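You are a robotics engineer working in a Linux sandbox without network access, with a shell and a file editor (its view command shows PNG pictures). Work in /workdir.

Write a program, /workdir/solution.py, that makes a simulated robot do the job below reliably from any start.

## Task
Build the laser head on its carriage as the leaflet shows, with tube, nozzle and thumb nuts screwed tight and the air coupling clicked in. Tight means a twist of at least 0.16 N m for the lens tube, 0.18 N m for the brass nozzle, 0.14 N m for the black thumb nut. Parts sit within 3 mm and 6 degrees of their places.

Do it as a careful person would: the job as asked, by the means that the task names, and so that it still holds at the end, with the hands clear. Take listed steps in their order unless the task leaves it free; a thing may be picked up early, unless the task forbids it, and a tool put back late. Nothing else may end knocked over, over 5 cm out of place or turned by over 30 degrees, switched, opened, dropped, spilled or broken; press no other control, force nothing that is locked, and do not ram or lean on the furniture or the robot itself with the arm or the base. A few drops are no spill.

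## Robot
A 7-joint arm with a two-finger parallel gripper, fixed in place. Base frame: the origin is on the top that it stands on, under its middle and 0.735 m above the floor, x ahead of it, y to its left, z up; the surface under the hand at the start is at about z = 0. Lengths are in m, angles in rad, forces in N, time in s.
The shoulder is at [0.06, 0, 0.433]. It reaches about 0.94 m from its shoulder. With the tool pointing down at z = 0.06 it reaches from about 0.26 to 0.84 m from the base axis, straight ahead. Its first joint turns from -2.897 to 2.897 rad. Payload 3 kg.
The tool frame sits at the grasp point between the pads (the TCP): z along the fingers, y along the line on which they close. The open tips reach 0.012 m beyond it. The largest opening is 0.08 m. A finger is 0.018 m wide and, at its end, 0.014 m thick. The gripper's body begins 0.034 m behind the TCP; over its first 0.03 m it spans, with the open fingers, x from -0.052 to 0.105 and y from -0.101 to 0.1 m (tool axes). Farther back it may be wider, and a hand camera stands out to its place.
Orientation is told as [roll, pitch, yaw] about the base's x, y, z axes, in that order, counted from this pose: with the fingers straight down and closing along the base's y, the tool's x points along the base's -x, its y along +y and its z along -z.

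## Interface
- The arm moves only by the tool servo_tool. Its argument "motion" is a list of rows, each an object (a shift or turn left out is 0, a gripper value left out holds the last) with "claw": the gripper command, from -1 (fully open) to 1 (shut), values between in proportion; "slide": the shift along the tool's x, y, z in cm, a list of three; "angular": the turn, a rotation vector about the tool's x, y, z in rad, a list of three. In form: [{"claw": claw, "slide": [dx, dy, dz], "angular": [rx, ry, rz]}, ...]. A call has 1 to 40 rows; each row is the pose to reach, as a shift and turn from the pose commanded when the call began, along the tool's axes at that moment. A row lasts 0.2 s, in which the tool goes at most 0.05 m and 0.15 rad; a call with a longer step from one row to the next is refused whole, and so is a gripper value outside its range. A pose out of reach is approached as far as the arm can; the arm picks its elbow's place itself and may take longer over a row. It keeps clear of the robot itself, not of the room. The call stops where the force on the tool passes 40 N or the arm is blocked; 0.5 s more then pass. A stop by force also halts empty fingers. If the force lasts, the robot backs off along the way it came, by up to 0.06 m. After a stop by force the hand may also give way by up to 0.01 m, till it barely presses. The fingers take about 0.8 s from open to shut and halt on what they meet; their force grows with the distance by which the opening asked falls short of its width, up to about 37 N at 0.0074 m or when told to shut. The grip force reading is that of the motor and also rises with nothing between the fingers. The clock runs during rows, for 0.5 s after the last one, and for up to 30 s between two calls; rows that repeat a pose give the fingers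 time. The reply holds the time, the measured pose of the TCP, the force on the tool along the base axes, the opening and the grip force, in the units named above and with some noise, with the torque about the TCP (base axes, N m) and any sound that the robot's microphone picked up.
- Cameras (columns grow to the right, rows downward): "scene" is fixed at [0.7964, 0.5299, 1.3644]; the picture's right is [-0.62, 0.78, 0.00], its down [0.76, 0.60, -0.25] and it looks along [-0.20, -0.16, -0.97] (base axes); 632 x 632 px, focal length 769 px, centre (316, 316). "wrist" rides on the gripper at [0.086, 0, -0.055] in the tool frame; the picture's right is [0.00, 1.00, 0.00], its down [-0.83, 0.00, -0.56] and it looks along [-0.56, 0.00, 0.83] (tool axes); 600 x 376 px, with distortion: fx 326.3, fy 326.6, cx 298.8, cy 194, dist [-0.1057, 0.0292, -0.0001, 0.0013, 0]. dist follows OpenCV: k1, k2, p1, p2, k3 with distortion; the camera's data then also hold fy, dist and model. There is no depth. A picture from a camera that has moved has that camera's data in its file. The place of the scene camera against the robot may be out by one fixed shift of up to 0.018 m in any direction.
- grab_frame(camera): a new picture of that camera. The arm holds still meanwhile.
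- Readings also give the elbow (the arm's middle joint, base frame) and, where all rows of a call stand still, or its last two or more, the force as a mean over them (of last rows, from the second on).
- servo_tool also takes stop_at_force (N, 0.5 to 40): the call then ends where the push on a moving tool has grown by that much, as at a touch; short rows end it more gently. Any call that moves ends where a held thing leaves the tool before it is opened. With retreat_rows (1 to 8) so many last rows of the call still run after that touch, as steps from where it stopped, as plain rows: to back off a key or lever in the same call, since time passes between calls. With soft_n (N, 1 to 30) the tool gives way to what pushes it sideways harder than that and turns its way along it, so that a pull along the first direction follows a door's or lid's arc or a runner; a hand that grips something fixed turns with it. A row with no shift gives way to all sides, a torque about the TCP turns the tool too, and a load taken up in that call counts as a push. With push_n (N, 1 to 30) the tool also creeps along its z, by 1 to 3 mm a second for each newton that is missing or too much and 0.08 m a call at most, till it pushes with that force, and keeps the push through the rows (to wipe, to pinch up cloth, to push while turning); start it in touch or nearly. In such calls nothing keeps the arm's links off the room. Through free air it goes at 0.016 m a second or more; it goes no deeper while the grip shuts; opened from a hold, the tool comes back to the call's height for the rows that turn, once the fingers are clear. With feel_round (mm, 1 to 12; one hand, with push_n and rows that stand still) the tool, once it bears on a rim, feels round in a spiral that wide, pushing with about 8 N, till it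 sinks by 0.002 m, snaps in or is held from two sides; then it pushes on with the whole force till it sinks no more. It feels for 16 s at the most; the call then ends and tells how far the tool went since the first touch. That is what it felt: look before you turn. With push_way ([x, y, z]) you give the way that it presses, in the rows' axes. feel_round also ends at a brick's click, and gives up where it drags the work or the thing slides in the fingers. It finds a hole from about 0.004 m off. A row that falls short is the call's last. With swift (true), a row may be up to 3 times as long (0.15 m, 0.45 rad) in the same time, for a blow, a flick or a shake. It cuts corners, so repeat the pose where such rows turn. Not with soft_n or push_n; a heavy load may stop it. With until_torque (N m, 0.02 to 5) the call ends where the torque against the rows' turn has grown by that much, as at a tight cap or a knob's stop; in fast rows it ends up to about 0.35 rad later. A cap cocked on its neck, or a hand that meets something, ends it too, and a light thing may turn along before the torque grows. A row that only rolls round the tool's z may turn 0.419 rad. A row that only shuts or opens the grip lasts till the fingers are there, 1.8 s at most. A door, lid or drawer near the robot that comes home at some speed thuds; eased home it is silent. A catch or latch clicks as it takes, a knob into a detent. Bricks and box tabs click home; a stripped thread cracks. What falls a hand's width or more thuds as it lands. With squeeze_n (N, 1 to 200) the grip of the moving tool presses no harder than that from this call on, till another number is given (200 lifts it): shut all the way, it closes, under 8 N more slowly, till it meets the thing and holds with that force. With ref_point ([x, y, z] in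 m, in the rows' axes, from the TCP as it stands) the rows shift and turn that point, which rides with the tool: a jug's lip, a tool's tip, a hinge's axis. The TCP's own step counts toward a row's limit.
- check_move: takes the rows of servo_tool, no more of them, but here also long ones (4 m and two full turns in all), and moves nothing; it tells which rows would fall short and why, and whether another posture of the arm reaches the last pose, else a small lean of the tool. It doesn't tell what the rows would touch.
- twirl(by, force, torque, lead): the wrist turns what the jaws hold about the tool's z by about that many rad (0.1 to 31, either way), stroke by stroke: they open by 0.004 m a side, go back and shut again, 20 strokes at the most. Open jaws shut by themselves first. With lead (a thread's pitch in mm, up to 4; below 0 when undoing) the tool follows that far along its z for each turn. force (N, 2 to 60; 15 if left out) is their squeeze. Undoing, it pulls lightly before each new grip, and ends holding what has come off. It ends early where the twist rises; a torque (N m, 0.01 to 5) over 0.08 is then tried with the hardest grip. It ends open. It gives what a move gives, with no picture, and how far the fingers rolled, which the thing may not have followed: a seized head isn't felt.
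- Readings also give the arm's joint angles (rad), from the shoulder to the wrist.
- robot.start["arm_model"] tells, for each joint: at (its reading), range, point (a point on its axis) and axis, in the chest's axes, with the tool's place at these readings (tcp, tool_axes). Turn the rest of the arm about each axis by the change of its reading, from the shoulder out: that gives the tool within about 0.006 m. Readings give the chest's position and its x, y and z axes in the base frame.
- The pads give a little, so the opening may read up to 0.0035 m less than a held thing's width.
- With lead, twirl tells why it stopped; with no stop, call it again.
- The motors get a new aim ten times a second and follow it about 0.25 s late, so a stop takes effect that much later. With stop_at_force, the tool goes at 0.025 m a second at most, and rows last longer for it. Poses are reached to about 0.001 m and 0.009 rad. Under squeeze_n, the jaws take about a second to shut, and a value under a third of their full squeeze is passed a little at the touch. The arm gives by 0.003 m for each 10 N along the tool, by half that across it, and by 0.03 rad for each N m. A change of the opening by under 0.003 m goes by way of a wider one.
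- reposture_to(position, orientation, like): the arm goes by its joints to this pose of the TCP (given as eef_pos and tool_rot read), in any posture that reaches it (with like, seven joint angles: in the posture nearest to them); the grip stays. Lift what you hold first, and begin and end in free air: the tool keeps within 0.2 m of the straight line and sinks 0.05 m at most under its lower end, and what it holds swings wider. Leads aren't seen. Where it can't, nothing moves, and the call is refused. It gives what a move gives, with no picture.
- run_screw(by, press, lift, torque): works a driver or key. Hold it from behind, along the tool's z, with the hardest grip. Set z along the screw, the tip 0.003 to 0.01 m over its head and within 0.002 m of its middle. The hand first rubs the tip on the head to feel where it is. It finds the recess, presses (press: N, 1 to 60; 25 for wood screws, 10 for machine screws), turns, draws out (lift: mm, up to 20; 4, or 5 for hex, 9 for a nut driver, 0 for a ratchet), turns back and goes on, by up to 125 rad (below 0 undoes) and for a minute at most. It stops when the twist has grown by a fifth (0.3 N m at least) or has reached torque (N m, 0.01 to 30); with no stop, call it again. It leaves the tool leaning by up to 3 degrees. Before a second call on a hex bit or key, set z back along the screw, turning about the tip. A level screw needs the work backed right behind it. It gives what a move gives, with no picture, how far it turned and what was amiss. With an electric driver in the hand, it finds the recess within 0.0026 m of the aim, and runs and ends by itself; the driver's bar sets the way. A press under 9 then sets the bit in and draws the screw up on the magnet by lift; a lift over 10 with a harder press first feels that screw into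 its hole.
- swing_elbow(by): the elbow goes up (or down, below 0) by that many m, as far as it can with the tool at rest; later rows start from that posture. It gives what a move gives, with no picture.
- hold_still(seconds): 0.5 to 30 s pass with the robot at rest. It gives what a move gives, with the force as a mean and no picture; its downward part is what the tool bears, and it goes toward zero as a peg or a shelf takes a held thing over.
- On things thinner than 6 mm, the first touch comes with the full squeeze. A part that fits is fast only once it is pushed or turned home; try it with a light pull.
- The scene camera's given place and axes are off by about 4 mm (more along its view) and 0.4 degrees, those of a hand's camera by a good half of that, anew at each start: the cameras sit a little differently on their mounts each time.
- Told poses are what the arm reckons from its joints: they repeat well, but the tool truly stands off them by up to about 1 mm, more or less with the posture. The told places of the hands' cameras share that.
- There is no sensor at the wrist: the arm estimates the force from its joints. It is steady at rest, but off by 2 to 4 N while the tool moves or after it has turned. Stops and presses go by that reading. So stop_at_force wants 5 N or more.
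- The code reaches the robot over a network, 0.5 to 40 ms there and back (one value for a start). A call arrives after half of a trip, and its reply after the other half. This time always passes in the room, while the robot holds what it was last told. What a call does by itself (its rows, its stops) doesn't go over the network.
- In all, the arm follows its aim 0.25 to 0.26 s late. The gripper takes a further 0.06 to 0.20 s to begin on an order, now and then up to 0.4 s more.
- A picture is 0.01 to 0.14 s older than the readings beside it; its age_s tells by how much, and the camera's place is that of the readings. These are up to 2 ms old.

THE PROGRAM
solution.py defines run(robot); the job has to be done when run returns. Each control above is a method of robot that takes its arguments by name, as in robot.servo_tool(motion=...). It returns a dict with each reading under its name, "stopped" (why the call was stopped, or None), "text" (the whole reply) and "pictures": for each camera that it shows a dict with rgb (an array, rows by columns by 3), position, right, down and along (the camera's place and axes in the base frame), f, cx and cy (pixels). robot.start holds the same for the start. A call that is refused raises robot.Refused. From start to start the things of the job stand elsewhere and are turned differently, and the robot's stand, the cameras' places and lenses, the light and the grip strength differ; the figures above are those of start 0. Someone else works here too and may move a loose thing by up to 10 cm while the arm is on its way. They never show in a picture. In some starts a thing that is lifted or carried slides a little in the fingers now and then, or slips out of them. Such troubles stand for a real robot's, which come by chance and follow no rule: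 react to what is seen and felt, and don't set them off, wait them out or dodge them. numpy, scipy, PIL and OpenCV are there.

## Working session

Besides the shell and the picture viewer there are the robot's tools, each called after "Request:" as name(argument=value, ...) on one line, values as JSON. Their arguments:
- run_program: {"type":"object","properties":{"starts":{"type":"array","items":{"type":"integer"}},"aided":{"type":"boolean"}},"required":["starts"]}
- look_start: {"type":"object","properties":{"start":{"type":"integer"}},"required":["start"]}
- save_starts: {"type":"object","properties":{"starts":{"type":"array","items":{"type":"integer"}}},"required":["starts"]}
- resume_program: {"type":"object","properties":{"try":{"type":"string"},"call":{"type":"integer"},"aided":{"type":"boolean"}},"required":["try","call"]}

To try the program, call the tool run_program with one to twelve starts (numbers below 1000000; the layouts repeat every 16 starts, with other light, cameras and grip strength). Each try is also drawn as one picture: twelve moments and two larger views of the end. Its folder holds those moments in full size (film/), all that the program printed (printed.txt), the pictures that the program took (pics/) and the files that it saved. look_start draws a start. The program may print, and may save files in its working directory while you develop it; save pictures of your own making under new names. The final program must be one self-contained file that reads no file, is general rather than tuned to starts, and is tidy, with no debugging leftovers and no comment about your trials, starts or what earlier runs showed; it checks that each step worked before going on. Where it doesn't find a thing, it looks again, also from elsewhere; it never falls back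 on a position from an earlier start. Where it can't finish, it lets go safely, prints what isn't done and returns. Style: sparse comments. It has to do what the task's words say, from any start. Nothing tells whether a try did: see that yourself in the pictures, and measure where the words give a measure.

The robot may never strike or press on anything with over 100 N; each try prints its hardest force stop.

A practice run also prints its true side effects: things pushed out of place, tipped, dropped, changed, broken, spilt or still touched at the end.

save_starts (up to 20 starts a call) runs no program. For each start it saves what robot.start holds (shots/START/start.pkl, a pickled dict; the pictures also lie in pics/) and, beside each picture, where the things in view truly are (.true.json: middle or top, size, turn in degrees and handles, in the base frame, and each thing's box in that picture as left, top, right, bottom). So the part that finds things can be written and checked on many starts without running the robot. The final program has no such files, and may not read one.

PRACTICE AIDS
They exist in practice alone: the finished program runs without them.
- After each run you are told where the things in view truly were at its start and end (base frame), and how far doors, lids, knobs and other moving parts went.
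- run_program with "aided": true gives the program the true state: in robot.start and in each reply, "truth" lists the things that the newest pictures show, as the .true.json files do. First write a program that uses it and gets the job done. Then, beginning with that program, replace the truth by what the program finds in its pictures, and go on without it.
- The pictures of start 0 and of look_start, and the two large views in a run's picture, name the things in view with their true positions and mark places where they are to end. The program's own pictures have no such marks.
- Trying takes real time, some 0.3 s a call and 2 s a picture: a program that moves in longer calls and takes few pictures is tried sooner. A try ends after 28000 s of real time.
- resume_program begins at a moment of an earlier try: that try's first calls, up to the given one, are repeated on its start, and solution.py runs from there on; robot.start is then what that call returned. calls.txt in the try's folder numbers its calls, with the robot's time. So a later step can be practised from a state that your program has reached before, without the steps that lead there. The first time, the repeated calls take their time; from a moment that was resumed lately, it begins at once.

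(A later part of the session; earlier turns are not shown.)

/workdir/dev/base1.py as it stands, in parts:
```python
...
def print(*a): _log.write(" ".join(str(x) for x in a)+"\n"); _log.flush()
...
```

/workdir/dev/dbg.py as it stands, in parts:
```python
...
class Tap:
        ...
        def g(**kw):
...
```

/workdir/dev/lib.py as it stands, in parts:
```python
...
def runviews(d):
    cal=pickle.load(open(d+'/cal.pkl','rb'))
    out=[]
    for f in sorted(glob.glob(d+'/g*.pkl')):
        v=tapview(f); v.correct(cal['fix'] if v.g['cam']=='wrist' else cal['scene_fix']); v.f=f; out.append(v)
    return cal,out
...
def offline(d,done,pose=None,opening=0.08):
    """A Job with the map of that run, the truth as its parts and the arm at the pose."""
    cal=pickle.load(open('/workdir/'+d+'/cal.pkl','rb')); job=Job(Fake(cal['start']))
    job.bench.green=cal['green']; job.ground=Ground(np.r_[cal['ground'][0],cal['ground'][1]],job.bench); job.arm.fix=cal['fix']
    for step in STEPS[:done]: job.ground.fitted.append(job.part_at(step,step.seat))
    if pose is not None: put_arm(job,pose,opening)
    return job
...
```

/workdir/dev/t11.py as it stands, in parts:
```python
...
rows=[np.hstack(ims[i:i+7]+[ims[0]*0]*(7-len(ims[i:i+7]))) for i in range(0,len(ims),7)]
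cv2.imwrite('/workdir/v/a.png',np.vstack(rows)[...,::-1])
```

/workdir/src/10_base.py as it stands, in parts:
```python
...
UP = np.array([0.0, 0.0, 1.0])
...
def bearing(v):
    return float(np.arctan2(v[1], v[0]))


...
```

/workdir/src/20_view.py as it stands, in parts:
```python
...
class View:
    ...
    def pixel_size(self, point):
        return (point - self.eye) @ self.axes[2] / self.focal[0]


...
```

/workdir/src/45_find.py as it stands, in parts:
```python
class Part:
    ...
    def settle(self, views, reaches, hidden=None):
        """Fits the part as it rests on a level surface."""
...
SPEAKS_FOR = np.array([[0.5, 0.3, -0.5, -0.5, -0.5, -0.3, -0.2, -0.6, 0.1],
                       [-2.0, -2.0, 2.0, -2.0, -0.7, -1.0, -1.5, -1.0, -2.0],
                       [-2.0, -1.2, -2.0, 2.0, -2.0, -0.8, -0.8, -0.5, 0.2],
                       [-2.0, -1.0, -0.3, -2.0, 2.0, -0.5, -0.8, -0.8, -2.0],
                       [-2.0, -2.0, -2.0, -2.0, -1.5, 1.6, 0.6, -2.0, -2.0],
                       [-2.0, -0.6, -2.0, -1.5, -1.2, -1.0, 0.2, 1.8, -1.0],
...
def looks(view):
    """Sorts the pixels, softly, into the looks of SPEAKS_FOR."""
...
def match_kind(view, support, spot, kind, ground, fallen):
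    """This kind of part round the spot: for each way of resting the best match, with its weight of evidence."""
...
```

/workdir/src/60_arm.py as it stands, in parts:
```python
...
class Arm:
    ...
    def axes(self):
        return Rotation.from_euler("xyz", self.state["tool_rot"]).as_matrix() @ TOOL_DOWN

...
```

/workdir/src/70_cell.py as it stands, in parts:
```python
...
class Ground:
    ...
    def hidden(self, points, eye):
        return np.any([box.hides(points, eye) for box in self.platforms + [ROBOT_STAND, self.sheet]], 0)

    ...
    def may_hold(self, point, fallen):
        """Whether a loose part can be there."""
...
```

```bash
cd /workdir && cat dev/lib.py dev/mkstate.py dev/state.py; head -20 src/30_carriage.py; ls runs | tail -30; grep -n -A60 "STEP pointer" runs/015_start2/log.txt | cut -c1-220 | sed -n 1,75p
```

```text
import glob, pickle, json, sys, time
for f in sorted(glob.glob('/workdir/src/[0-9]*.py')): exec(compile(open(f).read(),f,'exec'))
from cam import grid, up, load
def dots(view,pts,k=3,im=None,col=(255,255,0)):
    if im is None: im=up(view.rgb,k)
    for u,v in view.project(pts):
        cv2.circle(im,(int(round(((u+0.5)*k-0.5)*16)),int(round(((v+0.5)*k-0.5)*16))),12,col,-1,cv2.LINE_AA,4)
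    return im
def tapview(f,fix=None):
    g=pickle.load(open(f,'rb')); s=g['state']
    hand=(np.array(s['eef_pos']),Rotation.from_euler('xyz',s['tool_rot']).as_matrix()@TOOL_DOWN,s['opening']) if g['cam']=='wrist' else None
    v=View(g['pic'],fix,hand); v.g=g; return v
np.set_printoptions(precision=4,suppress=True,linewidth=200)
import os
NAMES={'steel spacer':'spacer','white guide wheel':'wheel','black thumb nut':'nut','red dot pointer':'pointer','air coupling':'coupling','blue mirror slide':'slide','lens tube':'tube','mounted lens':'lens','red seal ring':'ring','brass nozzle':'nozzle'}
def runviews(d):
    cal=pickle.load(open(d+'/cal.pkl','rb'))
    out=[]
    for f in sorted(glob.glob(d+'/g*.pkl')):
        v=tapview(f); v.correct(cal['fix'] if v.g['cam']=='wrist' else cal['scene_fix']); v.f=f; out.append(v)
    return cal,out
RUNS=[d for d in sorted(glob.glob('/workdir/runs/01[01]_*')) if os.path.exists(d+'/cal.pkl')]
def crop(v,p,half=0.03,n=96):
    c=v.project(np.array(p,float)); s=half/v.pixel_size(np.array(p,float))
    M=np.array([[2*s/n,0,c[0]-s],[0,2*s/n,c[1]-s]])
    return cv2.warpAffine(v.rgb,M,(n,n),flags=cv2.INTER_CUBIC|cv2.WARP_INVERSE_MAP)
class Fake:
    class Refused(Exception): pass
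    def __init__(s,start): s.start=start
def offline(d,done,pose=None,opening=0.08):
    """A Job with the map of that run, the truth as its parts and the arm at the pose."""
    cal=pickle.load(open('/workdir/'+d+'/cal.pkl','rb')); job=Job(Fake(cal['start']))
    job.bench.green=cal['green']; job.ground=Ground(np.r_[cal['ground'][0],cal['ground'][1]],job.bench); job.arm.fix=cal['fix']
    for step in STEPS[:done]: job.ground.fitted.append(job.part_at(step,step.seat))
    if pose is not None: put_arm(job,pose,opening)
    return job
def put_arm(job,pose,opening):
    q=job.arm.kin.solve([pose],0.0)[1][0]
    job.arm.state=dict(job.arm.state,eef_pos=pose.p.tolist(),tool_rot=Rotation.from_matrix(pose.axes@TOOL_DOWN).as_euler('xyz').tolist(),opening=opening); job.arm.state['joint angles']=q.tolist(); job.arm.resync()
def add_part(job,kind,x,y,yaw=0,rest='upright'):
    r=[p for p in resting_poses(kind) if p[0]==rest][0]
    p=Part(kind,np.array([x,y,r[2]]),turn_z(yaw)@r[1],rest); p.votes=1; job.sightings.append(p); return p
import pickle,sys,base64,zlib,numpy as np,re
d=sys.argv[1]; n=int(re.search(r'start(\d+)',d).group(1))
cal=pickle.load(open(d+'/cal.pkl','rb'))
st=cal.get('start') or {k:v for k,v in pickle.load(open(f'/workdir/shots/{n}/start.pkl','rb')).items() if k not in('pictures','truth')}
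data=dict(fix=cal['fix'].tolist(),origin=cal['ground'][0].tolist(),yaw=float(cal['ground'][1]),green=(cal['green']*15).round().astype(np.uint8).tobytes(),start=st)
open('/workdir/dev/state.py','w').write('''
import base64 as _b64, zlib as _z
_S=_pk.loads(_z.decompress(_b64.b64decode(%r)))
def resumed(robot,done):
    t=Tap(robot); now=robot.start; t.start=dict(_S['start']); job=Job(t); job.arm.state=now; job.arm.resync()
    job.arm.fix=np.array(_S['fix']); job.bench.green=np.frombuffer(_S['green'],np.uint8).reshape(job.bench.green.shape)/np.float32(15)
    job.ground=Ground(np.r_[_S['origin'],_S['yaw']],job.bench)
    for step in STEPS[:done]:
        job.ground.fitted.append(Part(step.kind, job.ground.spot(step.xy, step.seat + SHAPES[step.kind].height / 2), job.ground.frame))
    _save(job)
    return job
'''%base64.b64encode(zlib.compress(pickle.dumps(data))).decode())

import base64 as _b64, zlib as _z
_S=_pk.loads(_z.decompress(_b64.b64decode('eJztnXusZVddx89a+/1ueKUoYhEkrdLJzPTFFMmpVDxVA42hkCY4jNNyKaPD3GHmtrQJTRFEolxAmluLPBREMG0VIuVlId5ijBgQVGICBKKIqEiNoOBfILjW2o+z9z77tfZea699zv19M+0999x9ztn7s3/nt36/33q9Sr/n1bNYd+5dvKu95NTte8f3Ll7sP/+ut7z0MVc/abF/zeOOPhReeNtift0FX/r2jZdfvJj/7Hese977zp9e7N981bPfdsMj317Md/7T2f7Ks6KtXXP73KlbTp1hbzH/yhdu+L+9Fz24mH/o2K8+6cvoU4vkg2Zbu9odJ1+xt7gmOn3Gv+9HH7Nr3HJua+vM3rPe8gCegUAgEAgEAoFAIBAIBAKBQCAQCAQCgUAgEAgEAoFAIBAIBAKBQJsohDBCSPVZbKoYXKArSQgB3YGiALGm4QqKQLe3CFDyj4jB1aoggt/llmkYhq6Tf7pG/sWEyf+qDkUY6HIJYd20CGDKmFAmRqvXE0TMssc9wTUXwoZlxoQtk+Kt8rjpoUCXW8TPEsDEO5hGpbtdCuj2EaIelbrbFnTQqvVUJ2hAV6Yg4JUpCHilikUNqk9iYwV0ZQr8rkwBXakCuFIFdKUK6MoU0JUpoCtTEDVIFUkoVJ/CBov2Dak+hw1TzhtoNX2aoL7KO1vWuanyZDZOebqY4gXj7alKcPk4geBt6NoENaoYcFVRpKNJwDf0EmqnS3uRwTf0UbdkgeAF4+VX5wJuPuYFM+6m7p2+kA7zi6JNubXwA7q8ioGi5DHwkyGgK0OZS4h/AbhChVD+B0isurVmoH7qSxduRxf1bc2Abhf1drtAt11po6b4NDZVSSSm+jQ2VNCXLlMwwFGmAK5MAVypArggEAgEAoFAIBCop3RD9RlssDTXVn0KmyvN9V0wXknS3DDwHU31aWymNC8Kg8C36GMEjIUKWUEUUnl05Ci2oVwmTsjwwygieIn5WsRyTddSfUqbI2z5UarQM03HcTxo3gQJ22G0pBt4nu+5rqurPq3NEHKinELStBHCrgvRgwghNyrSJQqI9TqAd7hIIBaV8AYxXdsG5zBQuheu0g0YXctyDAjMhkhzoxXFdD3XJnhNwNtfuAIuoxv4vufYlu1bgLevsFMBN27YCF8SNjiuD1lbT2l+JdzU+7Ko1/Uha+slPaiHm+BlfME59JDRYLmJ//VZ2Nun5nDQb4hejnMr8dKczXa48eqeKeOc10ZVoViN77Vtl5MV8qJAzmmvh2qihSrrJc7B5TRFTF4p6cTXQagbXBb7srbN48ratANNd6W20OgdWFrs8dQcDjRdrTEUq+BL2zaeeq8eHVy/25REVHsHmrbZdvfeigNMt0MoVjZeVo+07M5pxcGlu1pybMebVcw6foZxQOkibsuNkriMGq/T0TkcVLo6p8/N8PrU8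9ody+lmFPmyr2SC6gc3qTi4jmN3G2d2MOnyhWIFvEFSc+iE14oiT/rFTE294S6TCuIcOsS91gG03daSYyteStey2vHaB69VGwQ3LZiRyMG0WtfXJHTDgzUYomeDlqNLM2JK17Tb8NIakXuQCuhGjzh3hW9ivIbZgpfSDX3zoCzRi4Zabow3yPA2+96kvulzlCbWWGLgxuMjKV7DsBvdalY99h021nqky1Qkk7u0UIeXdVUQ47Uau9qs5QsiSzM2e0iEMLhpTxAtOTQR0/OvIYnIJtM1hMFNCzqO7XhNX3dUakI32DXoAuHGvoHSdRuJIaeQFm4u3eYRN/yiGZtju04LMc3JTcVInsOGVMzjL5pEJ0qJVRz0ttIlcUrWtqV0/ciVeamj00WWULfAFHcRt+Zr9HLt2H6Tio4mt/owvumaoi03ijsxHbdblKUxvk78iyW5tjM2XRlwY9/Qke4MYTMIkszD2ai6JJIDl1ig53rdlxpAqQ/xNqmmLg0ui8p6LORATqetVVubtRJlNGhLvL7Df0Zh5oHrT3pNImMkLv2tEGnY+E+JnFDLQOC1MV2R6W+FQo+fA3lZy3CTdYErOkNbEX9lBpFXtXTJAdxE/P1mOGotOKwHXVM2WyLumUAkVYvWA1+z7BHgRj6v8eqbQddqJSNEvMZLv1BrEnA1aCS4UUDHNSDUeWNhel7rPs8KjQWXNGw0AuhOl3Zl+mu+4kPXyTwixPrTO/sHNkEucNZ5E+0x4UZ8oxWS6Ydh2lm/fpRtuRnaILq5QQ5sjPW6DTRDzqhwOenmGwRHx9p6rUyA/ZHhctLV8i8N/HC9KumWmNFMPHT5XKddTM/XiS4y/ZEtN4pszvbfKLS5a9RPge3RLZdYn6Hx8UV6zgRk9r6LFR43WEjl2SZvy29kjUPaqlldZmKoFB67Pcvkc4/QRVpivwlTc+pWrA4ub9wQy3DD/ACdabdvaJSKY416Vb2I/QapYwin3b7J7PxtVd+huSidU0H7gya8DYNSuMPB0P6g6dYlFUULqQY397qIN5EllQ0aUTi40EWrD1PtscAqG7RIRHtE65ITrUUitW6hdWxNBwWTXf5JOdxoeI02nGq4q6n1uVH/eGwpGpBNMlXrspKjZPUYCFkSDcimGO5WLqo9soZPA6Yl9Ql2UkwBroA5lEZU9gxTCCAm4BaEOEwa7oaFPo4JBL8cy2RKVLVj4BqEGxtJbimjCYw+x5OAG1aD0HgS2+RCQjet6qhfMaM8yVmRahI1jcf6sv6qILFf5etloCn43KiutIW5Mox8P6ZL/C9WHUBMBW5dBYerI7OwkkPoWX4u+FXigafhFhoSWC4q5VEYGV3T9xXUfSdiubU1b8Q5QEyzKt8VhVE4PBXk1aiDHBtVY6KYO6YqjMVIb40eBMHotjsduH7BvebW1+sGNx8VI7wcBJU+7QTB+EOpp+J0S7UX07Q4i5GlnENLegezJQaI6Xqjj0Gdju0Wvra2oTcvlNMuTAc5ZBUdFPrB+GsdGqqhZsrD1G3XGrzqGNLdIJsfiwM/GL9RQwoG41Wq0F3jeMQ16INp5Ga4GEGgIGSYjPHm3S7yLF03DENgG28HgYq671QytbxjMD3DIPddN8T1MviELqcjp+0k+Q+xxZ3Ygx4asLy2QBUcg+3QuhgieHOVxGG1xIjQ7fGymPCQhQh0LwjZlsr0IlX1WxYdQ7Kts6Uv4zI8qNqFCV2+ruIGoHyssaZRN0f+mZZFF8O1Hcu0nFHbu6JjSJbjRbaWbp9NTHdItGoS4yn3fDR/FeoR8lpyOnwwJ/LLmP0VhXXFHE9Pz8jSk1Xg0GxQm+QRx1AuHzdnbg10h5xIdm/QiOFE3jFgZ7nfu27rDArmq0OuKCR0S0N0UAvd2s8TlJPg8egWHIOrLy/ANJOkomC6mLeBi3xCtxjgtTiaWro94OZfgpJGEo3X21YonDtG7sJRsnRsoUlDXJ1BszgPJh9T2DBvzCV1lm+29L3aaEWI/JcWOwV2LltUutikYd6uSMy2kqerwy3XlO25pE5v6vELc3SFrwbbRpe6X9PEmWcgJ2Gx/LXgFzhWyEhfwXYrpTFnGJooWf1rCKSer8oiBiJsjWa8iUuki7d4JjLM9GxwvFdCkSZGvIkFigKfilH14tY6bFxpXZIKdEcbcZqsl0VQIlOb6VaClzgnxqCYSOCCI+t0VYbP8AYhEbFj+pFqOovjNo0htkROZw0ah7XHQ8gcd2YSr4uMdLqkblJnUcrScA4pburOyZk8NqOYbsDSUdfruXKvAHtPkmtCtyZq6OGPA4MtLVgrFtaatubqxOuidGclk+1RUwqeUC5UtRrGQhfrA9imTRv1vyzl7zmHQIw3oYBJWF9dQLM1/o1Cmf01HUEjL9MIHMOy6Xrxc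eNu0PR1xTq1JW4vR3flyksxK3ZY5MCqKmHPPjYRdGPngB2rki6JTlEvuI10GSbDCGmlg2ZS1Go1XW8ZLZJPcFeOw+WUAPl0Wze6O1bfmSsD6OYCIfoQ22Z10DDLjdfqpCCNsRqPorEXxWsypnTjKkQTtabaGAobhqWiFbrkplHfEK6kxdyIBrw2ydWQZVZ7Br00oqgdbvYJjcfZ9PKN0DRZede0EDJbcirUNI6/sjCLDI/WevvW5UVFcSQiM2ts1+VcYC/vONsO1HQjMCwdk4TMpm1ac70PN0dW1a81PUVT2ooJsVlju5HDl2YU2vy2I3Xd8Exbx5qh0XCsuWau9VxyQPXqWpSuUWO7vCp+uZuOpD7EMUzXsgziHTSjrRpgdMoKBBrq0FEAuXJDnd/lVSlybzxWox0+tm1aBprZrSP0rE5TWQQu0D30nZKmANGYQVShoWSBjXeCfLBOYl4SOWiW0RaVUvfvtfkG7qKPTGUtLRJGt5QYNR4bYOp7ie3qVvuMibhxbVlmSOTK/cPfKStQWcKKZKWTajyWDoYkeA29ea9LpjQwbNqSGKHK0KyfxN0ncZ5hpRjQeDAd/KWRO9uhYUfpCYZ27bAzkXAFClk1dYYeKo/hajyYpl92x9ko2b7GNfOxkkuZ3NYTSCTdleSo8WCeAWTISCp2jfgQnlLTNmN+t64CKR0vV4qA47at5WIE0RXmwMXSLYf9jceGnfC6th+wA2n/avP4UczdSV8jUfcIYdMS2udest7mg9vxIjfw3HSXCq15P4XJOQbhtrsytb/x2MZGislxXdfr2js2gcnYRSFsC6Zb+vY2d3BUZLhmfktnz3E9T8FwckGidEUPnc7TaNs8aAUv8rxl3Kw5HlHliZuq5wZ3Ec3VhA9MX154e/29nIIYgbvESQzXq94aSJO83JuoUXpmC90+S8OlKVWXAZYl09QDN7N93/V8v7qDwZnuYnp5tdpur0GScdPWreeo6FZx4KQ8DeIX/AL8pUWFk11MbymSObba7qzXODPata61H7aKV/OdNE6jcItTXzMnQUOREfgMFO1Xa6Hbc/h0aHTvlct/+QndhGFI4Rac7jJ3Xg+61O8K6vkZolzpVvMTp224vlfcIhcvD8OS9x8XJc2aAN2cHepePGwROcRyiwFFLk/Rp7mY3oqmQXc5rsPw4pWEiOH6xYYrP57amvLa0TlNwjPk8JouM16LBGOlTX3y6YPXVNCZUDChmabixY5jpZGXTbC6GqYZcBDlk2I9D43m13Y54E36uU0h61+IuUUk3h1v28UmJX7UcglXkkbQRCIIw2wxC7MwUZNFiaFZhcDCg6YUihWhK9Z2e49kj01O82j6G4S0wBCPZDRNQ9edzEswoknhKViduWJoNIafSh6nmYLpdtr1GVVVfmOTCz2XmS+1XYo3CgObzr1NT5jxxEmKE3oYF+dhmXTChTl0UQ1RInTFtmpdJgowjqtPxxZnhC6t6lLCbApEGFm2vTTdxLumS2CXRp/S/QM1w7KHr10o5P4gQ7DtdlH80avPx3ix5btMMV7iuuxs6s6y1xd7Cd988KDbhm6YjtM+wGccIX38mCGxtoq/JOx0n7kH1/UD4riIsoAt16eO9PhbkjdT5Jrku+i6lmFybxkvQ0jnKAhUyeGv8iTWVvGXLL21QoZXsy2Cq27uDjLpZxdaMOzZJJhzHdNwVExVK2soXR9Xdp419vjEdCtLm1nBETtB3Ftpulb9KljkqHJ92GV0iTMp1deUCOu6OWQ6YExqpcyGGyMHNqegujFdwjK8eN528yoAKwRNGtJRw19drIFTAm6OZg6z3STI53tRYBtmXV/p4NVeaV9cMuVyOJ6BIpnwoN3AkhZK4GzYwd2Rju9RtJHiEjA1fUp3CItkSILIucZDgykUpg2tCECDXj/UdmNT6zBxMOg8+23w+IXsk4a+0VChobZL8KIu2wH4vt65D2lg6XYZjIhhxKmcwdN+tcG7MHZ4ved7utZ97uYQ56AYbiY2T1gfartd5IWeb/te94pG/yJirptfJKh+wkNztS7yWcnLc7TOzqF9/F6N8nF2XybiNIrt0iU/PAIXa52nHtfPUMNGA/lCzUQGLy4hrBldCrLDxNarcXVN07vjLaYCy/6Gxn0Bi62rJGTd/4o1TRuUCXcRLYMHBK6uE8CdR04VGLppsYbyq534U2o2+xMUJETMSb7tEriOwdgSdbbefFk8TNo56rjrAgpcshLp8No1tIrTKpo4hYGDqOUywN3j3mVagZIogmYtdbUZo3wZcsF1iSPoRUu13TBeIExHPvO6OluotuuLs8I4Tsq49MmaK1m9ChEMG8ihOsL5Ar9c2w3Z2oE04QhmmsHsl7qI4kFeLe7UCWixs/XrmVUEPkJhVkKsobvsQ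JFru+nSjAwUIqmLwVS0XnoadeMwk7bMZEfRIas13ZFVeYpYmDUqTO9MVg7I0zXk2W68eJXJbh/JDwhdTTcNarwrQX/NOyQLn9rs7tAnqmPdypsjC2hB+YVacks6JT81Ykiy6AY+XVrJSH2iyYYh6YZmEBexxMvK5bUjqeOsgiYJSQdeVW9kZQFDKtQqVZwYXQhdCN3Ziv2xFUXjeZIxS7oEGWXLgoelc7BI21r/vqzHsuCoyxVKVN1vKhvm8vPTn6VJ4HSFWE1Qq4ZKk1DCgA6mSZezi/9ErZc4B4OGZUbu6MYTYFlF4RxLF1fzauk0cxirj0N0KX8xrZpR9H4hW040yBLYuE3XY7xxWtE1MGN48yXkwgTj2gUVRUNtUE3sS+jqupgqTlgYMRXG48CKA5ojlhNgg45Gwrg7Xpa0FZ1HNvyxPvOTTHSVZcVTNGbg5NhFseUWPjDGS4c/EMeLNYS6Z21GXBO36R63yVNh3Lo1nPs4TGfLoW3pb7kwAvPFu93mFIchG8BYupuZ9SKdhmZsOF3Hj9VZkznTHW25Z1FoN+4cNxbbUmuGynS5IrJOvTch87orp7HEG5dzut9XWkzPiGWlsMZND2UzZWeyBJohLaDmSfs7swjpEuQVfmiJl1Y+uT5Yo0Fv+j445tv4RZIKNPlZTCUqjtR0TXA24bMAy6usExasV+f6XHqyS2Sa27a4tTigBWRo+bNyFSmUOwrNOJrubgrYVpM1HWPISkghREs5oRd23zGr9IZ1YW4qgUhzH5o33Wzt+LIhL48mRiQ2ZvB1jxlv5Ww9M/Hb5KEehp5pctAtDjPFbQNbhVLNESvAm+V9QpUlY9F9E348hqtyiJxnWvE3heS+gaNT39Cdb34QSesMb1E0V3ihnHvI/X9WeDqNHGi35RCWtaoc0UydcRz/h4Gj6XGzZDod8S5defspS0Ebs6soOqZ/yh7heMFw4X43sdyGzVFjvA7KuseNrsPXU7wdwmShREuRQsFaY/ew8oL4IM7AqKPCxv3UM+eQqPvcgLhs0WWpGWFgV7jlmrSib0ClQ2bUdiXQZTuVNIzpiK23xx4tNBLptsGsJLY5ofKvKBeupY9EewYGgZhj2DDpJt6RkG0nxfvWWsetpyUhXb2Uxr5hKXQj+m0PmwaKGlGvrW46SzDDErP84yLeEmssqr5blE8LNE1j9GmLJrEvWiDKVeusCRrKXRMzaXSjICDO1arla3lyd3wUgDUhtkq3JjOrrDVIiRkiWiA0yHe/ZkqeRaewS/nYRIOx1quQDZf+VDpCTszAFJph6Efl2eYsjrF9OutJzsfGEk00BzPe+C/3S/XhkulGgYZJ1GWsui3dlQ1XBt2cZbausZ7B5xixzCtaSAhW1jDGpk2XZ5H1oUyiyaIc3iXdqmihiB1jLG87bFt3SU5c2rDS9hxHMlzxbrfs31boVjtjQlea7RLrpcFDYewXtjzH9WXvsiucbolr6y7ayd/l0o1YhTGHF1uBTydIS5Y8unzzf2TTDSIzDLIJUoiuM5Zs+StTEqh2UzlXw0iu7Qas6hDjJW7BdX1fZpLGpABrtZBszxAFoU23R8UkWHDZzCqpKTCTaqg5yaZLLNci7Zupm8wr0GjhANHtvApxb7EeeMcmcVjnLsphUk00r15rb/MpDAO6vlgYjoNXNdG8pNOl+6rTDezDWLI/bmy6SMNsViUd2Ynof+QBGxit6eYoq2zS9RzpKP9NhMu7KJAEsZlVQTSOZxibrvSGq01sZ3Xf3lC3qx4vBSs/SWManS7fnuxSNFI0FikJGZRb73hSQPfg4FUBdwrOYRypodtlTTbhskfJBQtSRLfTjlwyrlTFZyrQ2M4Bqbiryuh2WlBfwoUq+dCNx5t2hIz5mQrhjow33QBlwFtw5yBK6c5GXaIfDYVrdR72n0ot3UEXyy2HTdzrL5d7q27FdMe13oGyudelVk13jfAGmHurbtVwy6tRTliOwZvpqUZLJXz/a0kyudNo1WSZpA/lUiXVYGNJHuOpTKq5JhLTVdB1ju9oUo01lQDnQOdTjl1gbJFqqpkGX0m8FO6k4jvFSPMa/K1m76KiKF8rxUQLGuocWBlhUj1KqokWNNB6aQ1sWn5XNdCiBlqv32PjRalSzbMk1TgESzXOkibVJg2WapqrUk1EpFSzXNUmWa9qlhWaVqs/SKpRVmlzrFc1yUptjPWqBlmtDcGrGmOdJpYU9JRqinXS1qarrUmqKdZK2wTrVQ2xXvoG9AWpZtggfe2dg2qCjdLX3TmoBtgsY82dg2p+bVqXUSTVUk2vTaj7ZuATlGp6rcLrbL2q4bULT6oDnUuq0XXR+lqvanKdhNc17lUNrpvWFa9qbh3VbVl8kfJm3LNPVqUaW2eNPCGebtPRti1Su1RD6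65x8c5mfjD4I1Uj49GYc3tt2rM3uOtfNTEujYg32aRx4LuoxcWrEcc2ss8b6ncV4+LVeL5XIx82uD6nGhev1mspHdW0uDWpgc+tUk2LWyOvljFMqmHxa51KOqpZ9dA6FSRVs+qhUZdzGCbVqPpofaxXNaleArxStTZdmapB9dPaWK9qUP20LtarmlNPrYn1qsbUV2tivaox9dV64FVNqbfWIilWDam/AK9UrYNzUM1ogNZhfK9qRgO0BqN0VCMaounjVU1okACvVE0+clANaJimjlc1n4GaemCmms9ATQ9vYZSUajxDNTW87KRKv66xJlaQzM6r9Ou6alrWWzi1DaA7LetVDUO8poRXNQsJms4wEtUkpGgyvlc1CDmaCl7VHCRpIkmxagyyNA3rVU1BmiYxfFo1BHmaQGCmGoFMqXcOqglIlfLeCtUA5Eo1XtXXL1mKAzPVly9bapNi1VcvXSojB9XXPoIU4lV96WNIHV7VVz6KFMS9qi95TI1nvaqvVImkW6/qC1QrmXhVX9sEJDatYG8JdJcSYr2l9wS6mYZYb917AtxM/CWd9vcEupk6Wy/HewLdTG14+7wn0M1U07SpPq1NkQ9QZcoHqiAQCAQCgUAgEAgEAoFAIBAIBAKBQCAQCAQCgUAgEAgEAoFAIBAIBAKBQCAQCAQCgUAgEAgEAoFAIBAIBAKBQCAQCAQCgUAgEAgEAoFAIBAIBAKBQCAQCAQCgUAgEAgEAoFAIBAIBAKBQCAQCDS67vmGGT/Y2zXO75w8t7N3597Fu9b5ne2zZ7devPfcXX1n6/advRt/Gc1mO6detnX1RYcPHXa3tl5y4uz2+asveuHhQ1dcduXlT6PPHr3qGP152ZVXHnd3trdPnzi3vcOOOMz+zP533H3J9rmbtyqe3jmxs33u5bdW/Gn77NaZU2duYZ/89MNH3VvOnTx/9kTyPvRsfmX71Jmdi06eueX0VnxKh4+QM7r08KEjR69k73E5+fXoocuOXcF+O8xO8+lXXcZ+u+LocXfr9E3br2CvPHL4aHwMu6SrrrjqyHH35pdund+5iFzuqZ1T22fIYZfSAw4fYR8RPzh86PLLLkuPPHk7O40XHilcxtOS6zpSfiJ99vjxPQKbIN5bpDdn10pA7x3fu3gx/+efOPz8oydfuZi//c1//9xnfObKxfzzp19/7T2/Zm7t2ilwdmT6+tUHW7sGA9d6mJPdkNZDreQG7S3mH3zd9/7syX/w9l0vd49yl+Pn71R8Tbt/bB956n/csdh/+KK/fNt7/uWGxfy9r/tJ7P/cQ4trtIv/9y/e9EuXLOavPnPvG67/p2cs5o988x0fuDR8wWJ+/+//+W1//cFj5GrYrYvf6qEnsPdazM/e9JzP/fd931vMv371JZ+8470f2toNi/eQHb//Q1d+9ZEnXHvp8sH8Sx9+9rs+9fBrtnZzd5Iey97+W7UECoBWjtuq5pcet0VYnzz3shMv237x1mn25cMn47s4f6MZfe2ON3+csHnq91/+W7/xecLmBQ/84/xjXyBsLnnDZx585VsX81eds1944Q2vp2w+cP9X7z22mD/w6McdP/Y73yVszhHQW+n5P2z+26Ne89vP+uLimuQBO6/9775n664P/+5rF/PkwVb9sfOHPvtf0U89+K+La+xfePVd73rn3zYcu//VM9fef8fH3keO/f4zn/CJ2b/HxwaH7r7+x+7UFtfM3nH3R75vv59cvHGW2kRG+X0f/cVHXvvEj9ZQbvvz3vuvD379OWixf+197LuymP/DBdQY7k8u4HFPvP62E19czF9+uf6Nn999LPnzQ5+84NOXnIj//OUPHrvxgpueu5jf+6XvEEN+ymL+if951OfPX/i9Tn9efjv/av6YRxkfX8zf+YN7n7LzvDeRi9RP3n4qs6QGW2Do3vjD9lvxrT++mH/zB4eu+/ofPbF4jfsP/8id+9fd9TeL/eP056fvJsexL8ON8Z//hH5D9MeTZ+OTW+zfFn+h4rP8+h3P/OJdN31kMf/Db33hZ/7u0fct9r9297uN5z31wvjVDzz2Q+e/8eBLyavpJT753Yt5QjL+c4Y1fbC/tGLz/OlTL46/L78Za2tX27n5bOK7LnnR75HrWtLZ/9PHf9Y6sf05Yv7Md+W/a+m75r6ahdPInk2P63yWt95666H/B+GgqvU=')))
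def resumed(robot,done):
    t=Tap(robot); now=robot.start; t.start=dict(_S['start']); job=Job(t); job.arm.state=now; job.arm.resync()
    job.arm.fix=np.array(_S['fix']); job.bench.green=np.frombuffer(_S['green'],np.uint8).reshape(job.bench.green.shape)/np.float32(15)
    job.ground=Ground(np.r_[_S['origin'],_S['yaw']],job.bench)
    for step in STEPS[:done]:
        job.ground.fitted.append(Part(step.kind, job.ground.spot(step.xy, step.seat + SHAPES[step.kind].height / 2), job.ground.frame))
    _save(job)
    return job

# ---------------------------------------------------------------- the carriage
# Its frame: origin on the bench under its middle, x to the right and y to the back as the leaflet draws it.

BASE = octagon(0.085, -0.0795, 0.0795, 0.0095, 0.008)
PLATE = octagon(0.064, -0.056, 0.058, 0.009, 0.0335)
BLOCK = octagon(0.058, 0.0, 0.052, 0.003, 0.060)
STUDS = [(-0.038, -0.034), (0.038, -0.034)]
SLOT, BOSS, POINTER_HOLE, AIR_HOLE = (-0.044, 0.026), (0.0, 0.026), (0.044, 0.039), (0.044, 0.013)
STUD_TOP = 0.066
CAMERA_SPREAD = np.array([0.003, 0.003, 0.004, 0.004, 0.004, 0.004])


def carriage_outline(eye, bare=True):
    """The carriage's edges that show from the eye."""
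    pieces = []
    for corners, only_far in ((BASE, True), (PLATE, True), (BLOCK, False)):
        points, tangents = along_edges(corners, 0.004)
        far = ((eye - points) * np.cross(tangents, UP)).sum(1) < 0
        pieces.append((points[far | (not only_far)], tangents[far | (not only_far)]))
002_start1
003_start4
004_start4
005_start4
006_start4
007_start4
009_start14
010_start10
010_start12
011_start0
011_start1
011_start11
011_start13
011_start15
011_start18
011_start3
011_start5
011_start6
011_start7
011_start8
011_start9
012_start2
012_start5
012_start6
013_start6
014_start2
015_start0
015_start10
015_start12
015_start2
255:STEP pointer call 177
256-  grip pointer [0.09   0.2811 0.0294] inverted tw -48 tilt 0.90 open 0.024 then -0.62 lying
257-  #178 servo 4  768.0 [0.256, 0.4306, 0.1622] [0.004, 0.007, -0.267] F [0.0, 0.1, -0.9] o 0.0019 0.1 q [0.3, 0.0, 2.5, 0.0, 0.3, 1.4] 
258-  #179 servo 1  769.1 [0.2561, 0.4306, 0.1622] [0.004, 0.007, -0.267] F [-0.1, 0.0, -0.8] o 0.024 0.1 q [0.3, 0.0, 2.5, 0.0, 0.3, 1.4] 
259-  #180 repos 0  771.5 [0.124, 0.3067, 0.1641] [0.005, 0.899, 0.632] F [-1.1, 0.5, -1.7] o 0.024 0.0 q [0.4, 0.0, 2.4, 0.4, 1.2, 0.2] 
260-  #181 servo 6  773.2 [0.1248, 0.3067, 0.0633] [0.004, 0.899, 0.63] F [-1.9, -0.7, -2.0] o 0.024 0.1 q [0.7, 0.1, 2.3, 0.4, 1.0, 0.1] 
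261-  #182 picture wrist pointer
262-  saw pointer(0.084 0.277 t1.08 v0.53)
263-  grip pointer [0.0839 0.2772 0.032 ] upright tw 167 tilt 0.00 open 0.024 then 0.00 upright
264-  #183 servo 4  775.3 [0.1244, 0.3062, 0.0995] [0.004, 0.899, 0.628] F [-1.3, 1.5, -2.6] o 0.024 0.0 q [0.6, 0.1, 2.4, 0.4, 1.1, 0.1] 
265-  #184 repos 0  780.0 [0.0841, 0.277, 0.097] [-0.002, 0.005, -1.885] F [-1.3, 1.2, -1.9] o 0.024 0.0 q [0.4, -0.1, 3.0, -0.2, -0.2, -2.7] 
266-  #185 servo 1  780.7 [0.0843, 0.2768, 0.0871] [-0.002, 0.004, -1.887] F [-1.1, 2.0, -1.6] o 0.024 0.1 q [0.4, -0.1, 3.0, -0.2, -0.3, -2.7] 
267-  #186 picture wrist pointer
268-  saw pointer(0.084 0.278 t1.01 v0.99) wheel(-0.185 0.178 t0.53 v-0.02) spacer(-0.108 0.170 t0.53 v-0.02)
269-  grip pointer [0.0841 0.2777 0.032 ] upright tw 167 tilt 0.00 open 0.024 then 0.00 upright
270-  #187 servo 4  783.0 [0.0842, 0.2774, 0.0716] [-0.002, 0.004, -1.887] F [-2.2, 2.1, -0.9] o 0.024 0.1 q [0.5, -0.1, 2.9, -0.2, -0.3, -2.7] 
271-  #188 servo 10 {'stop_at_force': 8} 785.5 [0.0843, 0.2777, 0.032] [-0.002, 0.004, -1.887] F [1.7, 0.1, 1.1] o 0.024 0.0 q [0.7, -0.1, 2.8, -0.2, -0.4, -2.7] 
272-  #189 servo 1 {'squeeze_n': 30} 786.7 [0.0843, 0.2777, 0.0321] [-0.002, 0.004, -1.887] F [1.7, 0.5, 1.3] o 0.0111 22.5 q [0.7, -0.1, 2.8, -0.2, -0.4, -2.7] 
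273-TOOK pointer [0.0841 0.2777 0.017 ] [-0.1379 -0.     15.0999] open 0.0111 [('pointer', [0.084, 0.277, 0.017], 0, -129.0)]
274-  ! travel Trouble there is no clear way
275-  ! insert Trouble there is no clear way
276-PUT pointer 0.0 upright
277-  #190 servo 4  788.4 [0.084, 0.2771, 0.0822] [-0.002, 0.004, -1.887] F [1.4, 1.4, 0.5] o 0.0111 23.6 q [0.5, -0.1, 3.0, -0.2, -0.3, -2.7] 
278-  #191 repos 0  789.4 [0.0653, 0.3452, 0.0819] [0.002, 0.0, -1.888] F [1.5, 1.1, 0.2] o 0.0111 22.9 q [0.5, -0.1, 2.8, -0.2, -0.1, -2.7] 
279-  #192 servo 4  790.7 [0.065, 0.3448, 0.0476] [0.002, 0.0, -1.888] F [0.4, 0.1, 1.4] o 0.0111 23.0 q [0.6, -0.1, 2.7, -0.2, -0.2, -2.6] 
280-  #193 servo 11 {'stop_at_force': 5.0} 793.4 [0.0654, 0.345, 0.032] [0.002, 0.0, -1.888] F [0.6, 0.2, 0.6] o 0.0111 22.9 q [0.7, -0.1, 2.7, -0.2, -0.2, -2.6] ["stopped in row 11: the force on the tool changed by as m
281-  #194 servo 1  794.5 [0.0654, 0.345, 0.032] [0.002, 0.0, -1.888] F [0.5, 0.2, 0.8] o 0.025 0.0 q [0.7, -0.1, 2.7, -0.2, -0.2, -2.6] 
282-  #195 servo 4  795.9 [0.0656, 0.3442, 0.0872] [0.002, 0.002, -1.888] F [1.5, 0.4, -1.0] o 0.025 0.0 q [0.4, -0.1, 2.8, -0.3, -0.1, -2.6] 
283-  grip pointer [0.0654 0.3449 0.032 ] upright tw 163 tilt 0.00 open 0.024 then 0.00 upright
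284-  #196 repos 0  797.0 [0.0654, 0.3446, 0.0871] [0.0, 0.0, -1.886] F [0.8, -0.6, -1.3] o 0.025 0.1 q [0.4, -0.0, 2.8, -0.1, -0.1, -2.7] 
285-  #197 picture wrist pointer
286-  saw pointer(0.065 0.345 t1.21 v1.16)
287-  grip pointer [0.0647 0.3452 0.032 ] upright tw 163 tilt 0.00 open 0.024 then 0.00 upright
288-  #198 servo 4  806.5 [0.0649, 0.3455, 0.0719] [-0.002, 0.0, -1.885] F [0.6, 0.7, -1.5] o 0.025 0.1 q [0.5, -0.0, 2.8, -0.1, -0.1, -2.7] 
289-  #199 servo 11 {'stop_at_force': 8} 809.3 [0.0646, 0.3451, 0.0318] [-0.002, 0.0, -1.885] F [0.8, -0.2, -0.1] o 0.025 0.0 q [0.7, -0.0, 2.7, -0.1, -0.2, -2.7] 
290-  #200 servo 1 {'squeeze_n': 30} 810.2 [0.0646, 0.3452, 0.0319] [-0.002, 0.0, -1.885] F [0.8, 0.0, 0.2] o 0.0111 23.3 q [0.7, -0.0, 2.7, -0.1, -0.2, -2.7] 
291-TOOK pointer [0.0647 0.3452 0.017 ] [ 0.027   0.     14.8999] open 0.0111 [('pointer', [0.064, 0.344, 0.017], 0, -128.0)]
292-  ! travel Trouble there is no clear way
293-  ! insert Trouble there is no clear way
294-PUT pointer 0.0 upright
295-  #201 servo 4  811.9 [0.0646, 0.3451, 0.0819] [-0.002, 0.0, -1.885] F [0.9, -0.3, -0.2] o 0.0111 22.8 q [0.5, -0.0, 2.8, -0.2, -0.1, -2.7] 
296-  #202 repos 0  812.6 [0.0655, 0.3446, 0.0821] [-0.002, 0.0, -1.885] F [0.6, -0.4, -0.1] o 0.0111 22.8 q [0.5, -0.0, 2.8, -0.2, -0.1, -2.7] 
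297-  #203 servo 4  814.0 [0.0653, 0.3446, 0.0471] [-0.002, 0.0, -1.885] F [-0.6, 0.3, -1.0] o 0.0111 23.4 q [0.6, -0.1, 2.7, -0.2, -0.2, -2.7] 
298-  #204 servo 11 {'stop_at_force': 5.0} 816.7 [0.0655, 0.3448, 0.0319] [-0.002, 0.0, -1.885] F [0.1, -0.8, 2.2] o 0.0111 22.8 q [0.7, -0.1, 2.7, -0.2, -0.2, -2.7] ["stopped in row 11: the force on the tool changed by 
299-  #205 servo 1  817.6 [0.0655, 0.3448, 0.0318] [-0.002, 0.0, -1.885] F [0.1, -0.6, 1.6] o 0.025 0.1 q [0.7, -0.1, 2.7, -0.2, -0.2, -2.7] 
300-  #206 servo 4  818.9 [0.0654, 0.3446, 0.0867] [0.0, 0.0, -1.885] F [0.8, -0.7, 0.8] o 0.025 0.0 q [0.4, -0.0, 2.8, -0.2, -0.1, -2.7] 
301-  grip pointer [0.0655 0.3448 0.032 ] upright tw 163 tilt 0.00 open 0.024 then 0.00 upright
302-  #207 repos 0  820.0 [0.0655, 0.3448, 0.0868] [-0.002, 0.0, -1.885] F [1.0, -0.5, 0.7] o 0.025 0.1 q [0.4, -0.0, 2.8, -0.2, -0.1, -2.7] 
303-  #208 picture wrist pointer
304-  saw pointer(0.065 0.345 t1.20 v1.15) nut(0.150 0.248 t0.51 v-0.04) spacer(-0.148 0.232 t0.50 v-0.05)
305-  grip pointer [0.0647 0.345  0.032 ] upright tw 163 tilt 0.00 open 0.024 then 0.00 upright
306-  #209 servo 4  825.2 [0.0646, 0.3451, 0.0721] [-0.002, 0.0, -1.885] F [1.6, -0.9, 0.5] o 0.025 0.0 q [0.5, -0.1, 2.8, -0.2, -0.1, -2.7] 
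307-  #210 servo 10 {'stop_at_force': 8} 827.7 [0.0646, 0.3451, 0.0321] [-0.002, 0.0, -1.885] F [-0.3, 0.3, 0.7] o 0.025 0.1 q [0.7, -0.1, 2.7, -0.2, -0.2, -2.7] 
308-  #211 servo 1 {'squeeze_n': 30} 828.9 [0.0646, 0.3451, 0.0322] [-0.002, 0.0, -1.885] F [0.0, 0.2, 0.9] o 0.0111 23.2 q [0.7, -0.1, 2.7, -0.2, -0.2, -2.7] 
309-TOOK pointer [0.0647 0.345  0.017 ] [-0.0692  0.     15.1996] open 0.0111 [('pointer', [0.064, 0.344, 0.017], 0, -128.0)]
310-  ! travel Trouble there is no clear way
311-  ! insert Trouble there is no clear way
312-PUT pointer 0.0 upright
313-  #212 servo 4  830.7 [0.0651, 0.345, 0.0827] [0.0, 0.0, -1.886] F [-1.6, 0.4, 0.0] o 0.0111 23.1 q [0.5, -0.0, 2.8, -0.2, -0.1, -2.7] 
314-  #213 repos 0  831.6 [0.0651, 0.345, 0.0824] [-0.002, 0.0, -1.885] F [-1.5, 0.5, 0.1] o 0.0111 22.9 q [0.5, -0.0, 2.8, -0.2, -0.1, -2.7] 
315-  #214 servo 4  832.9 [0.0655, 0.3443, 0.0471] [-0.002, 0.0, -1.885] F [-1.1, 0.6, 0.2] o 0.0111 22.9 q [0.6, -0.1, 2.7, -0.2, -0.2, -2.7] 
```

```bash
cd /workdir && awk 'NR>=375 && NR<=470' runs/015_start2/log.txt | grep -vE "repos|servo [0-9]+  " | cut -c1-200; cd dev; python3 - <<'E'
from lib import *
cal,vs=runviews('/workdir/runs/015_start2')
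ims=[]
for v in vs:
    n=int(v.f[-8:-4])
    if n>=255 and len(ims)<6:
        im=v.rgb.copy(); cv2.putText(im,str(n),(5,20),0,0.7,(255,255,0),2); ims.append(im)
sheet=np.vstack([np.hstack(ims[:3]),np.hstack(ims[3:6])])
cv2.imwrite('/workdir/v/a.png',sheet[...,::-1])
E
```

```text
  saw pointer/lying(0.080 0.337 t1.23 v0.68) wheel/lying(0.202 0.269 t0.55 v-0.00) wheel/lying(0.171 0.238 t0.52 v-0.03)
  grip pointer [0.0795 0.3367 0.0175] lying tw 66 tilt 0.90 open 0.024 then -0.62 upright
  #253 picture wrist pointer
  saw pointer/lying(0.079 0.337 t1.11 v1.24) nut(0.149 0.240 t0.51 v-0.04)
  grip pointer [0.0788 0.3373 0.0136] lying tw 65 tilt 0.00 open 0.024 then 0.00 lying
  grip pointer [0.0788 0.3373 0.0136] lying tw 65 tilt 0.00 open 0.024 then 0.00 lying
  #257 picture wrist pointer
  saw pointer/lying(0.079 0.337 t1.12 v1.50)
  grip pointer [0.0787 0.3371 0.0133] lying tw 65 tilt 0.00 open 0.024 then 0.00 lying
  #259 servo 10 {'stop_at_force': 8} 913.2 [0.0787, 0.3372, 0.0137] [0.0, 0.0, 2.649] F [1.4, 0.7, -0.3] o 0.0243 0.0 q [0.7, -0.0, 2.7, -0.0, -0.3, -1.1] 
  #260 servo 1 {'squeeze_n': 30} 914.3 [0.0787, 0.3372, 0.0137] [0.0, 0.0, 2.658] F [1.9, 1.1, 0.1] o 0.0108 23.1 q [0.7, -0.0, 2.7, -0.0, -0.3, -1.1] 
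TOOK pointer [0.0787 0.3371 0.006 ] [0.0602 0.     7.7   ] open 0.0108 [('pointer', [0.08, 0.336, 0.006], 90, -118.0)]
PUT pointer 0.0 lying
  #264 servo 10 {'stop_at_force': 5.0} 923.9 [0.0649, 0.3449, 0.0137] [0.002, -0.002, 0.209] F [1.8, 0.8, 0.3] o 0.0108 22.6 q [0.7, -0.0, 2.7, -0.0, -0.3, 1.4] 
  grip pointer [0.0649 0.3449 0.0174] lying tw 103 tilt 0.90 open 0.024 then -0.62 upright
  #270 picture wrist pointer
  saw pointer/lying(0.064 0.343 t1.16 v1.11)
  grip pointer [0.0638 0.3433 0.0174] lying tw -77 tilt 0.90 open 0.024 then -0.62 upright
  grip pointer [0.0638 0.3433 0.0174] lying tw -77 tilt 0.90 open 0.024 then -0.62 upright
  #274 picture wrist pointer
  saw pointer/lying(0.063 0.343 t1.32 v1.50)
  grip pointer [0.0642 0.3431 0.0173] lying tw 103 tilt 0.90 open 0.024 then -0.62 upright
  grip pointer [0.0642 0.3431 0.0173] lying tw 103 tilt 0.90 open 0.024 then -0.62 upright
  #278 picture wrist pointer
  saw 
  grip pointer [0.0642 0.3431 0.0173] lying tw 103 tilt 0.90 open 0.024 then -0.62 upright
  #282 picture wrist pointer
  saw 
  grip pointer [0.0642 0.3431 0.0173] lying tw 103 tilt 0.90 open 0.024 then -0.62 upright
  #286 picture wrist pointer
  saw 
  grip pointer [0.0642 0.3431 0.0173] lying tw 103 tilt 0.90 open 0.024 then -0.62 upright
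  #290 picture wrist pointer
  saw 
  grip pointer [0.0642 0.3431 0.0173] lying tw 103 tilt 0.90 open 0.024 then -0.62 upright
  #294 picture wrist pointer
  saw 
  grip pointer [0.0642 0.3431 0.0173] lying tw 103 tilt 0.90 open 0.024 then -0.62 upright
  #298 picture wrist pointer
  saw 
  grip pointer [0.0642 0.3431 0.0173] lying tw 103 tilt 0.90 open 0.024 then -0.62 upright
  #302 picture wrist pointer
  saw 
  grip pointer [0.0642 0.3431 0.0173] lying tw 103 tilt 0.90 open 0.024 then -0.62 upright
  #306 picture wrist pointer
  saw 
  ! pick Trouble the pointer could not be picked up
  grip pointer [0.0642 0.3431 0.0173] lying tw 103 tilt 0.90 open 0.024 then -0.62 upright
  #310 picture wrist pointer
  saw 
  grip pointer [0.0642 0.3431 0.0173] lying tw 103 tilt 0.90 open 0.024 then -0.62 upright
```

View /workdir/v/a.png

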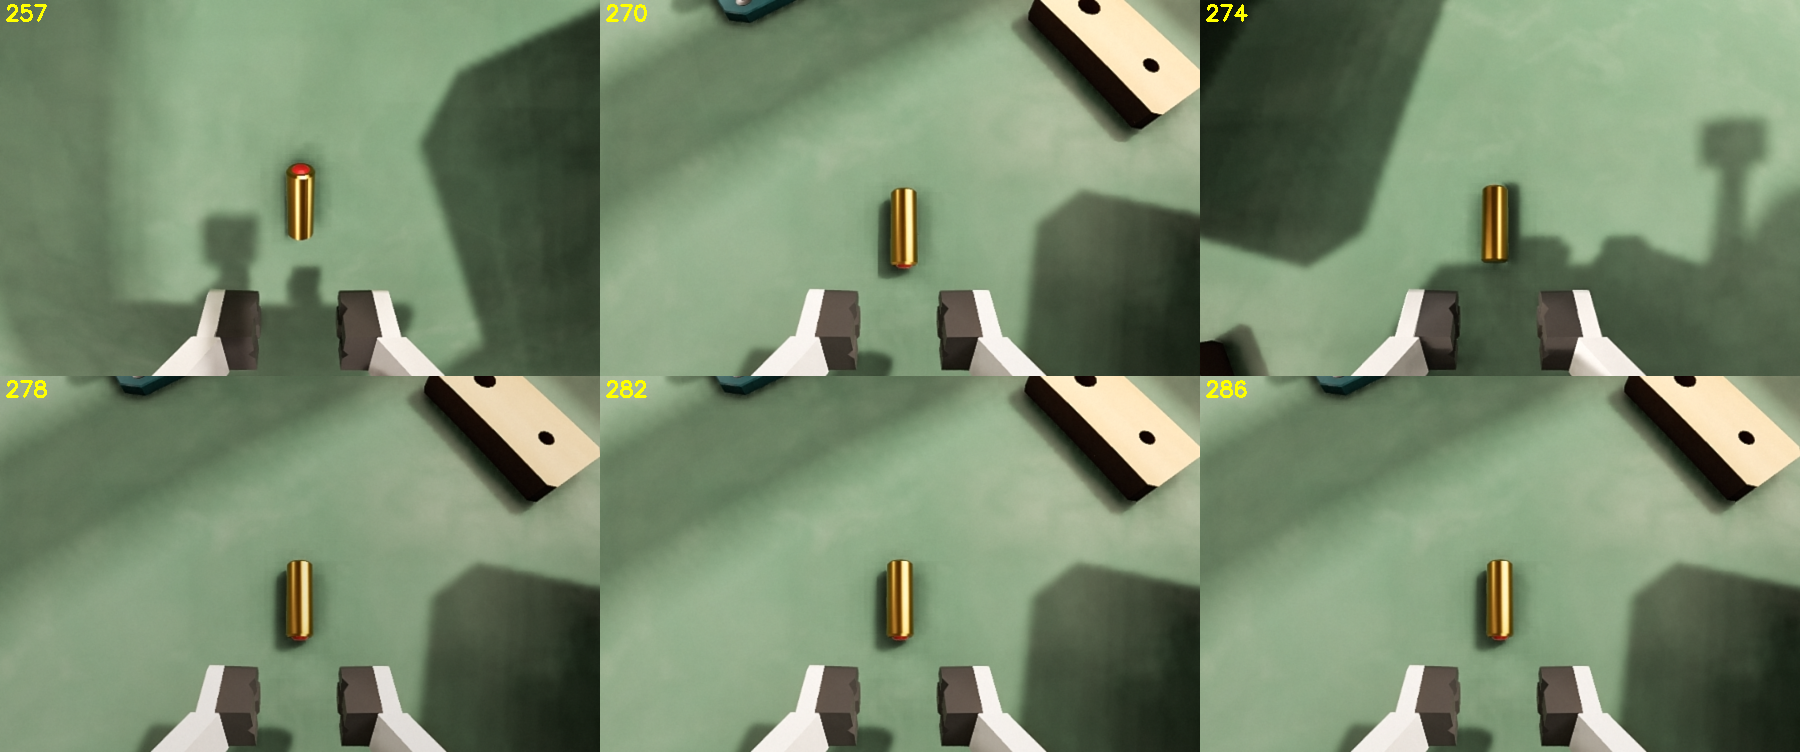

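```bash
cd /workdir/dev && cat > t12.py <<'E'
from lib import *
job=offline('runs/015_start2',7)
cal,vs=runviews('/workdir/runs/015_start2')
for v in vs:
    n=int(v.f[-8:-4])
    if n in (257,270,274,278,282):
        layers=looks(v); support=[np.ascontiguousarray(l) for l in np.moveaxis(layers@SPEAKS_FOR.T,-1,0)]
        c=np.array([t['centre'] for t in v.g['truth'] if t['name']=='red dot pointer'][0])
        for w,p in match_kind(v,support,c,'pointer',job.ground,True):
            p.grain=v.pixel_size(p.middle); m=p.middle.copy(); b=np.degrees(bearing(p.axes[:,2]))
            p.settle([v],(4,3,2,2),job.ground.hidden)
            print(n,p.rest,m,c,'%.0f -> %.0f'%(b,np.degrees(bearing(p.axes[:,2]))),p.middle,'like %.2f share %.2f'%(p.likeness,p.share), job.ground.may_hold(p.middle,True), job.ground.hidden(c+0.004*UP,v.eye))
print(job.arm.kin.limits)
E
python3 t12.py
```

```text
257 inverted [0.0856 0.3331 0.017 ] [0.08  0.336 0.006] -27 -> -27 [0.0853 0.3337 0.017 ] like 0.72 share 0.37 True False
257 lying [0.0785 0.3368 0.006 ] [0.08  0.336 0.006] -27 -> -28 [0.0787 0.3371 0.006 ] like 0.76 share 0.76 True False
270 lying [0.0638 0.3434 0.006 ] [0.064 0.342 0.006] 6 -> 12 [0.0629 0.3431 0.006 ] like 0.65 share 0.87 True False
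274 lying [0.0622 0.3429 0.006 ] [0.064 0.342 0.006] -162 -> -168 [0.0632 0.3429 0.006 ] like 0.78 share 0.94 True False
278 lying [0.0638 0.3434 0.006 ] [0.064 0.342 0.006] -172 -> -168 [0.0641 0.3434 0.006 ] like 0.70 share 0.67 True False
282 lying [0.0638 0.3434 0.006 ] [0.064 0.342 0.006] -172 -> -168 [0.0639 0.3434 0.006 ] like 0.67 share 0.69 True False
[[-2.8623  2.8623]
 [-1.7279  1.7279]
 [-2.8623  2.8623]
 [ 0.1047  3.0369]
 [-2.8623  2.8623]
 [-0.576   3.1241]
 [-3.6477  2.0769]]
```

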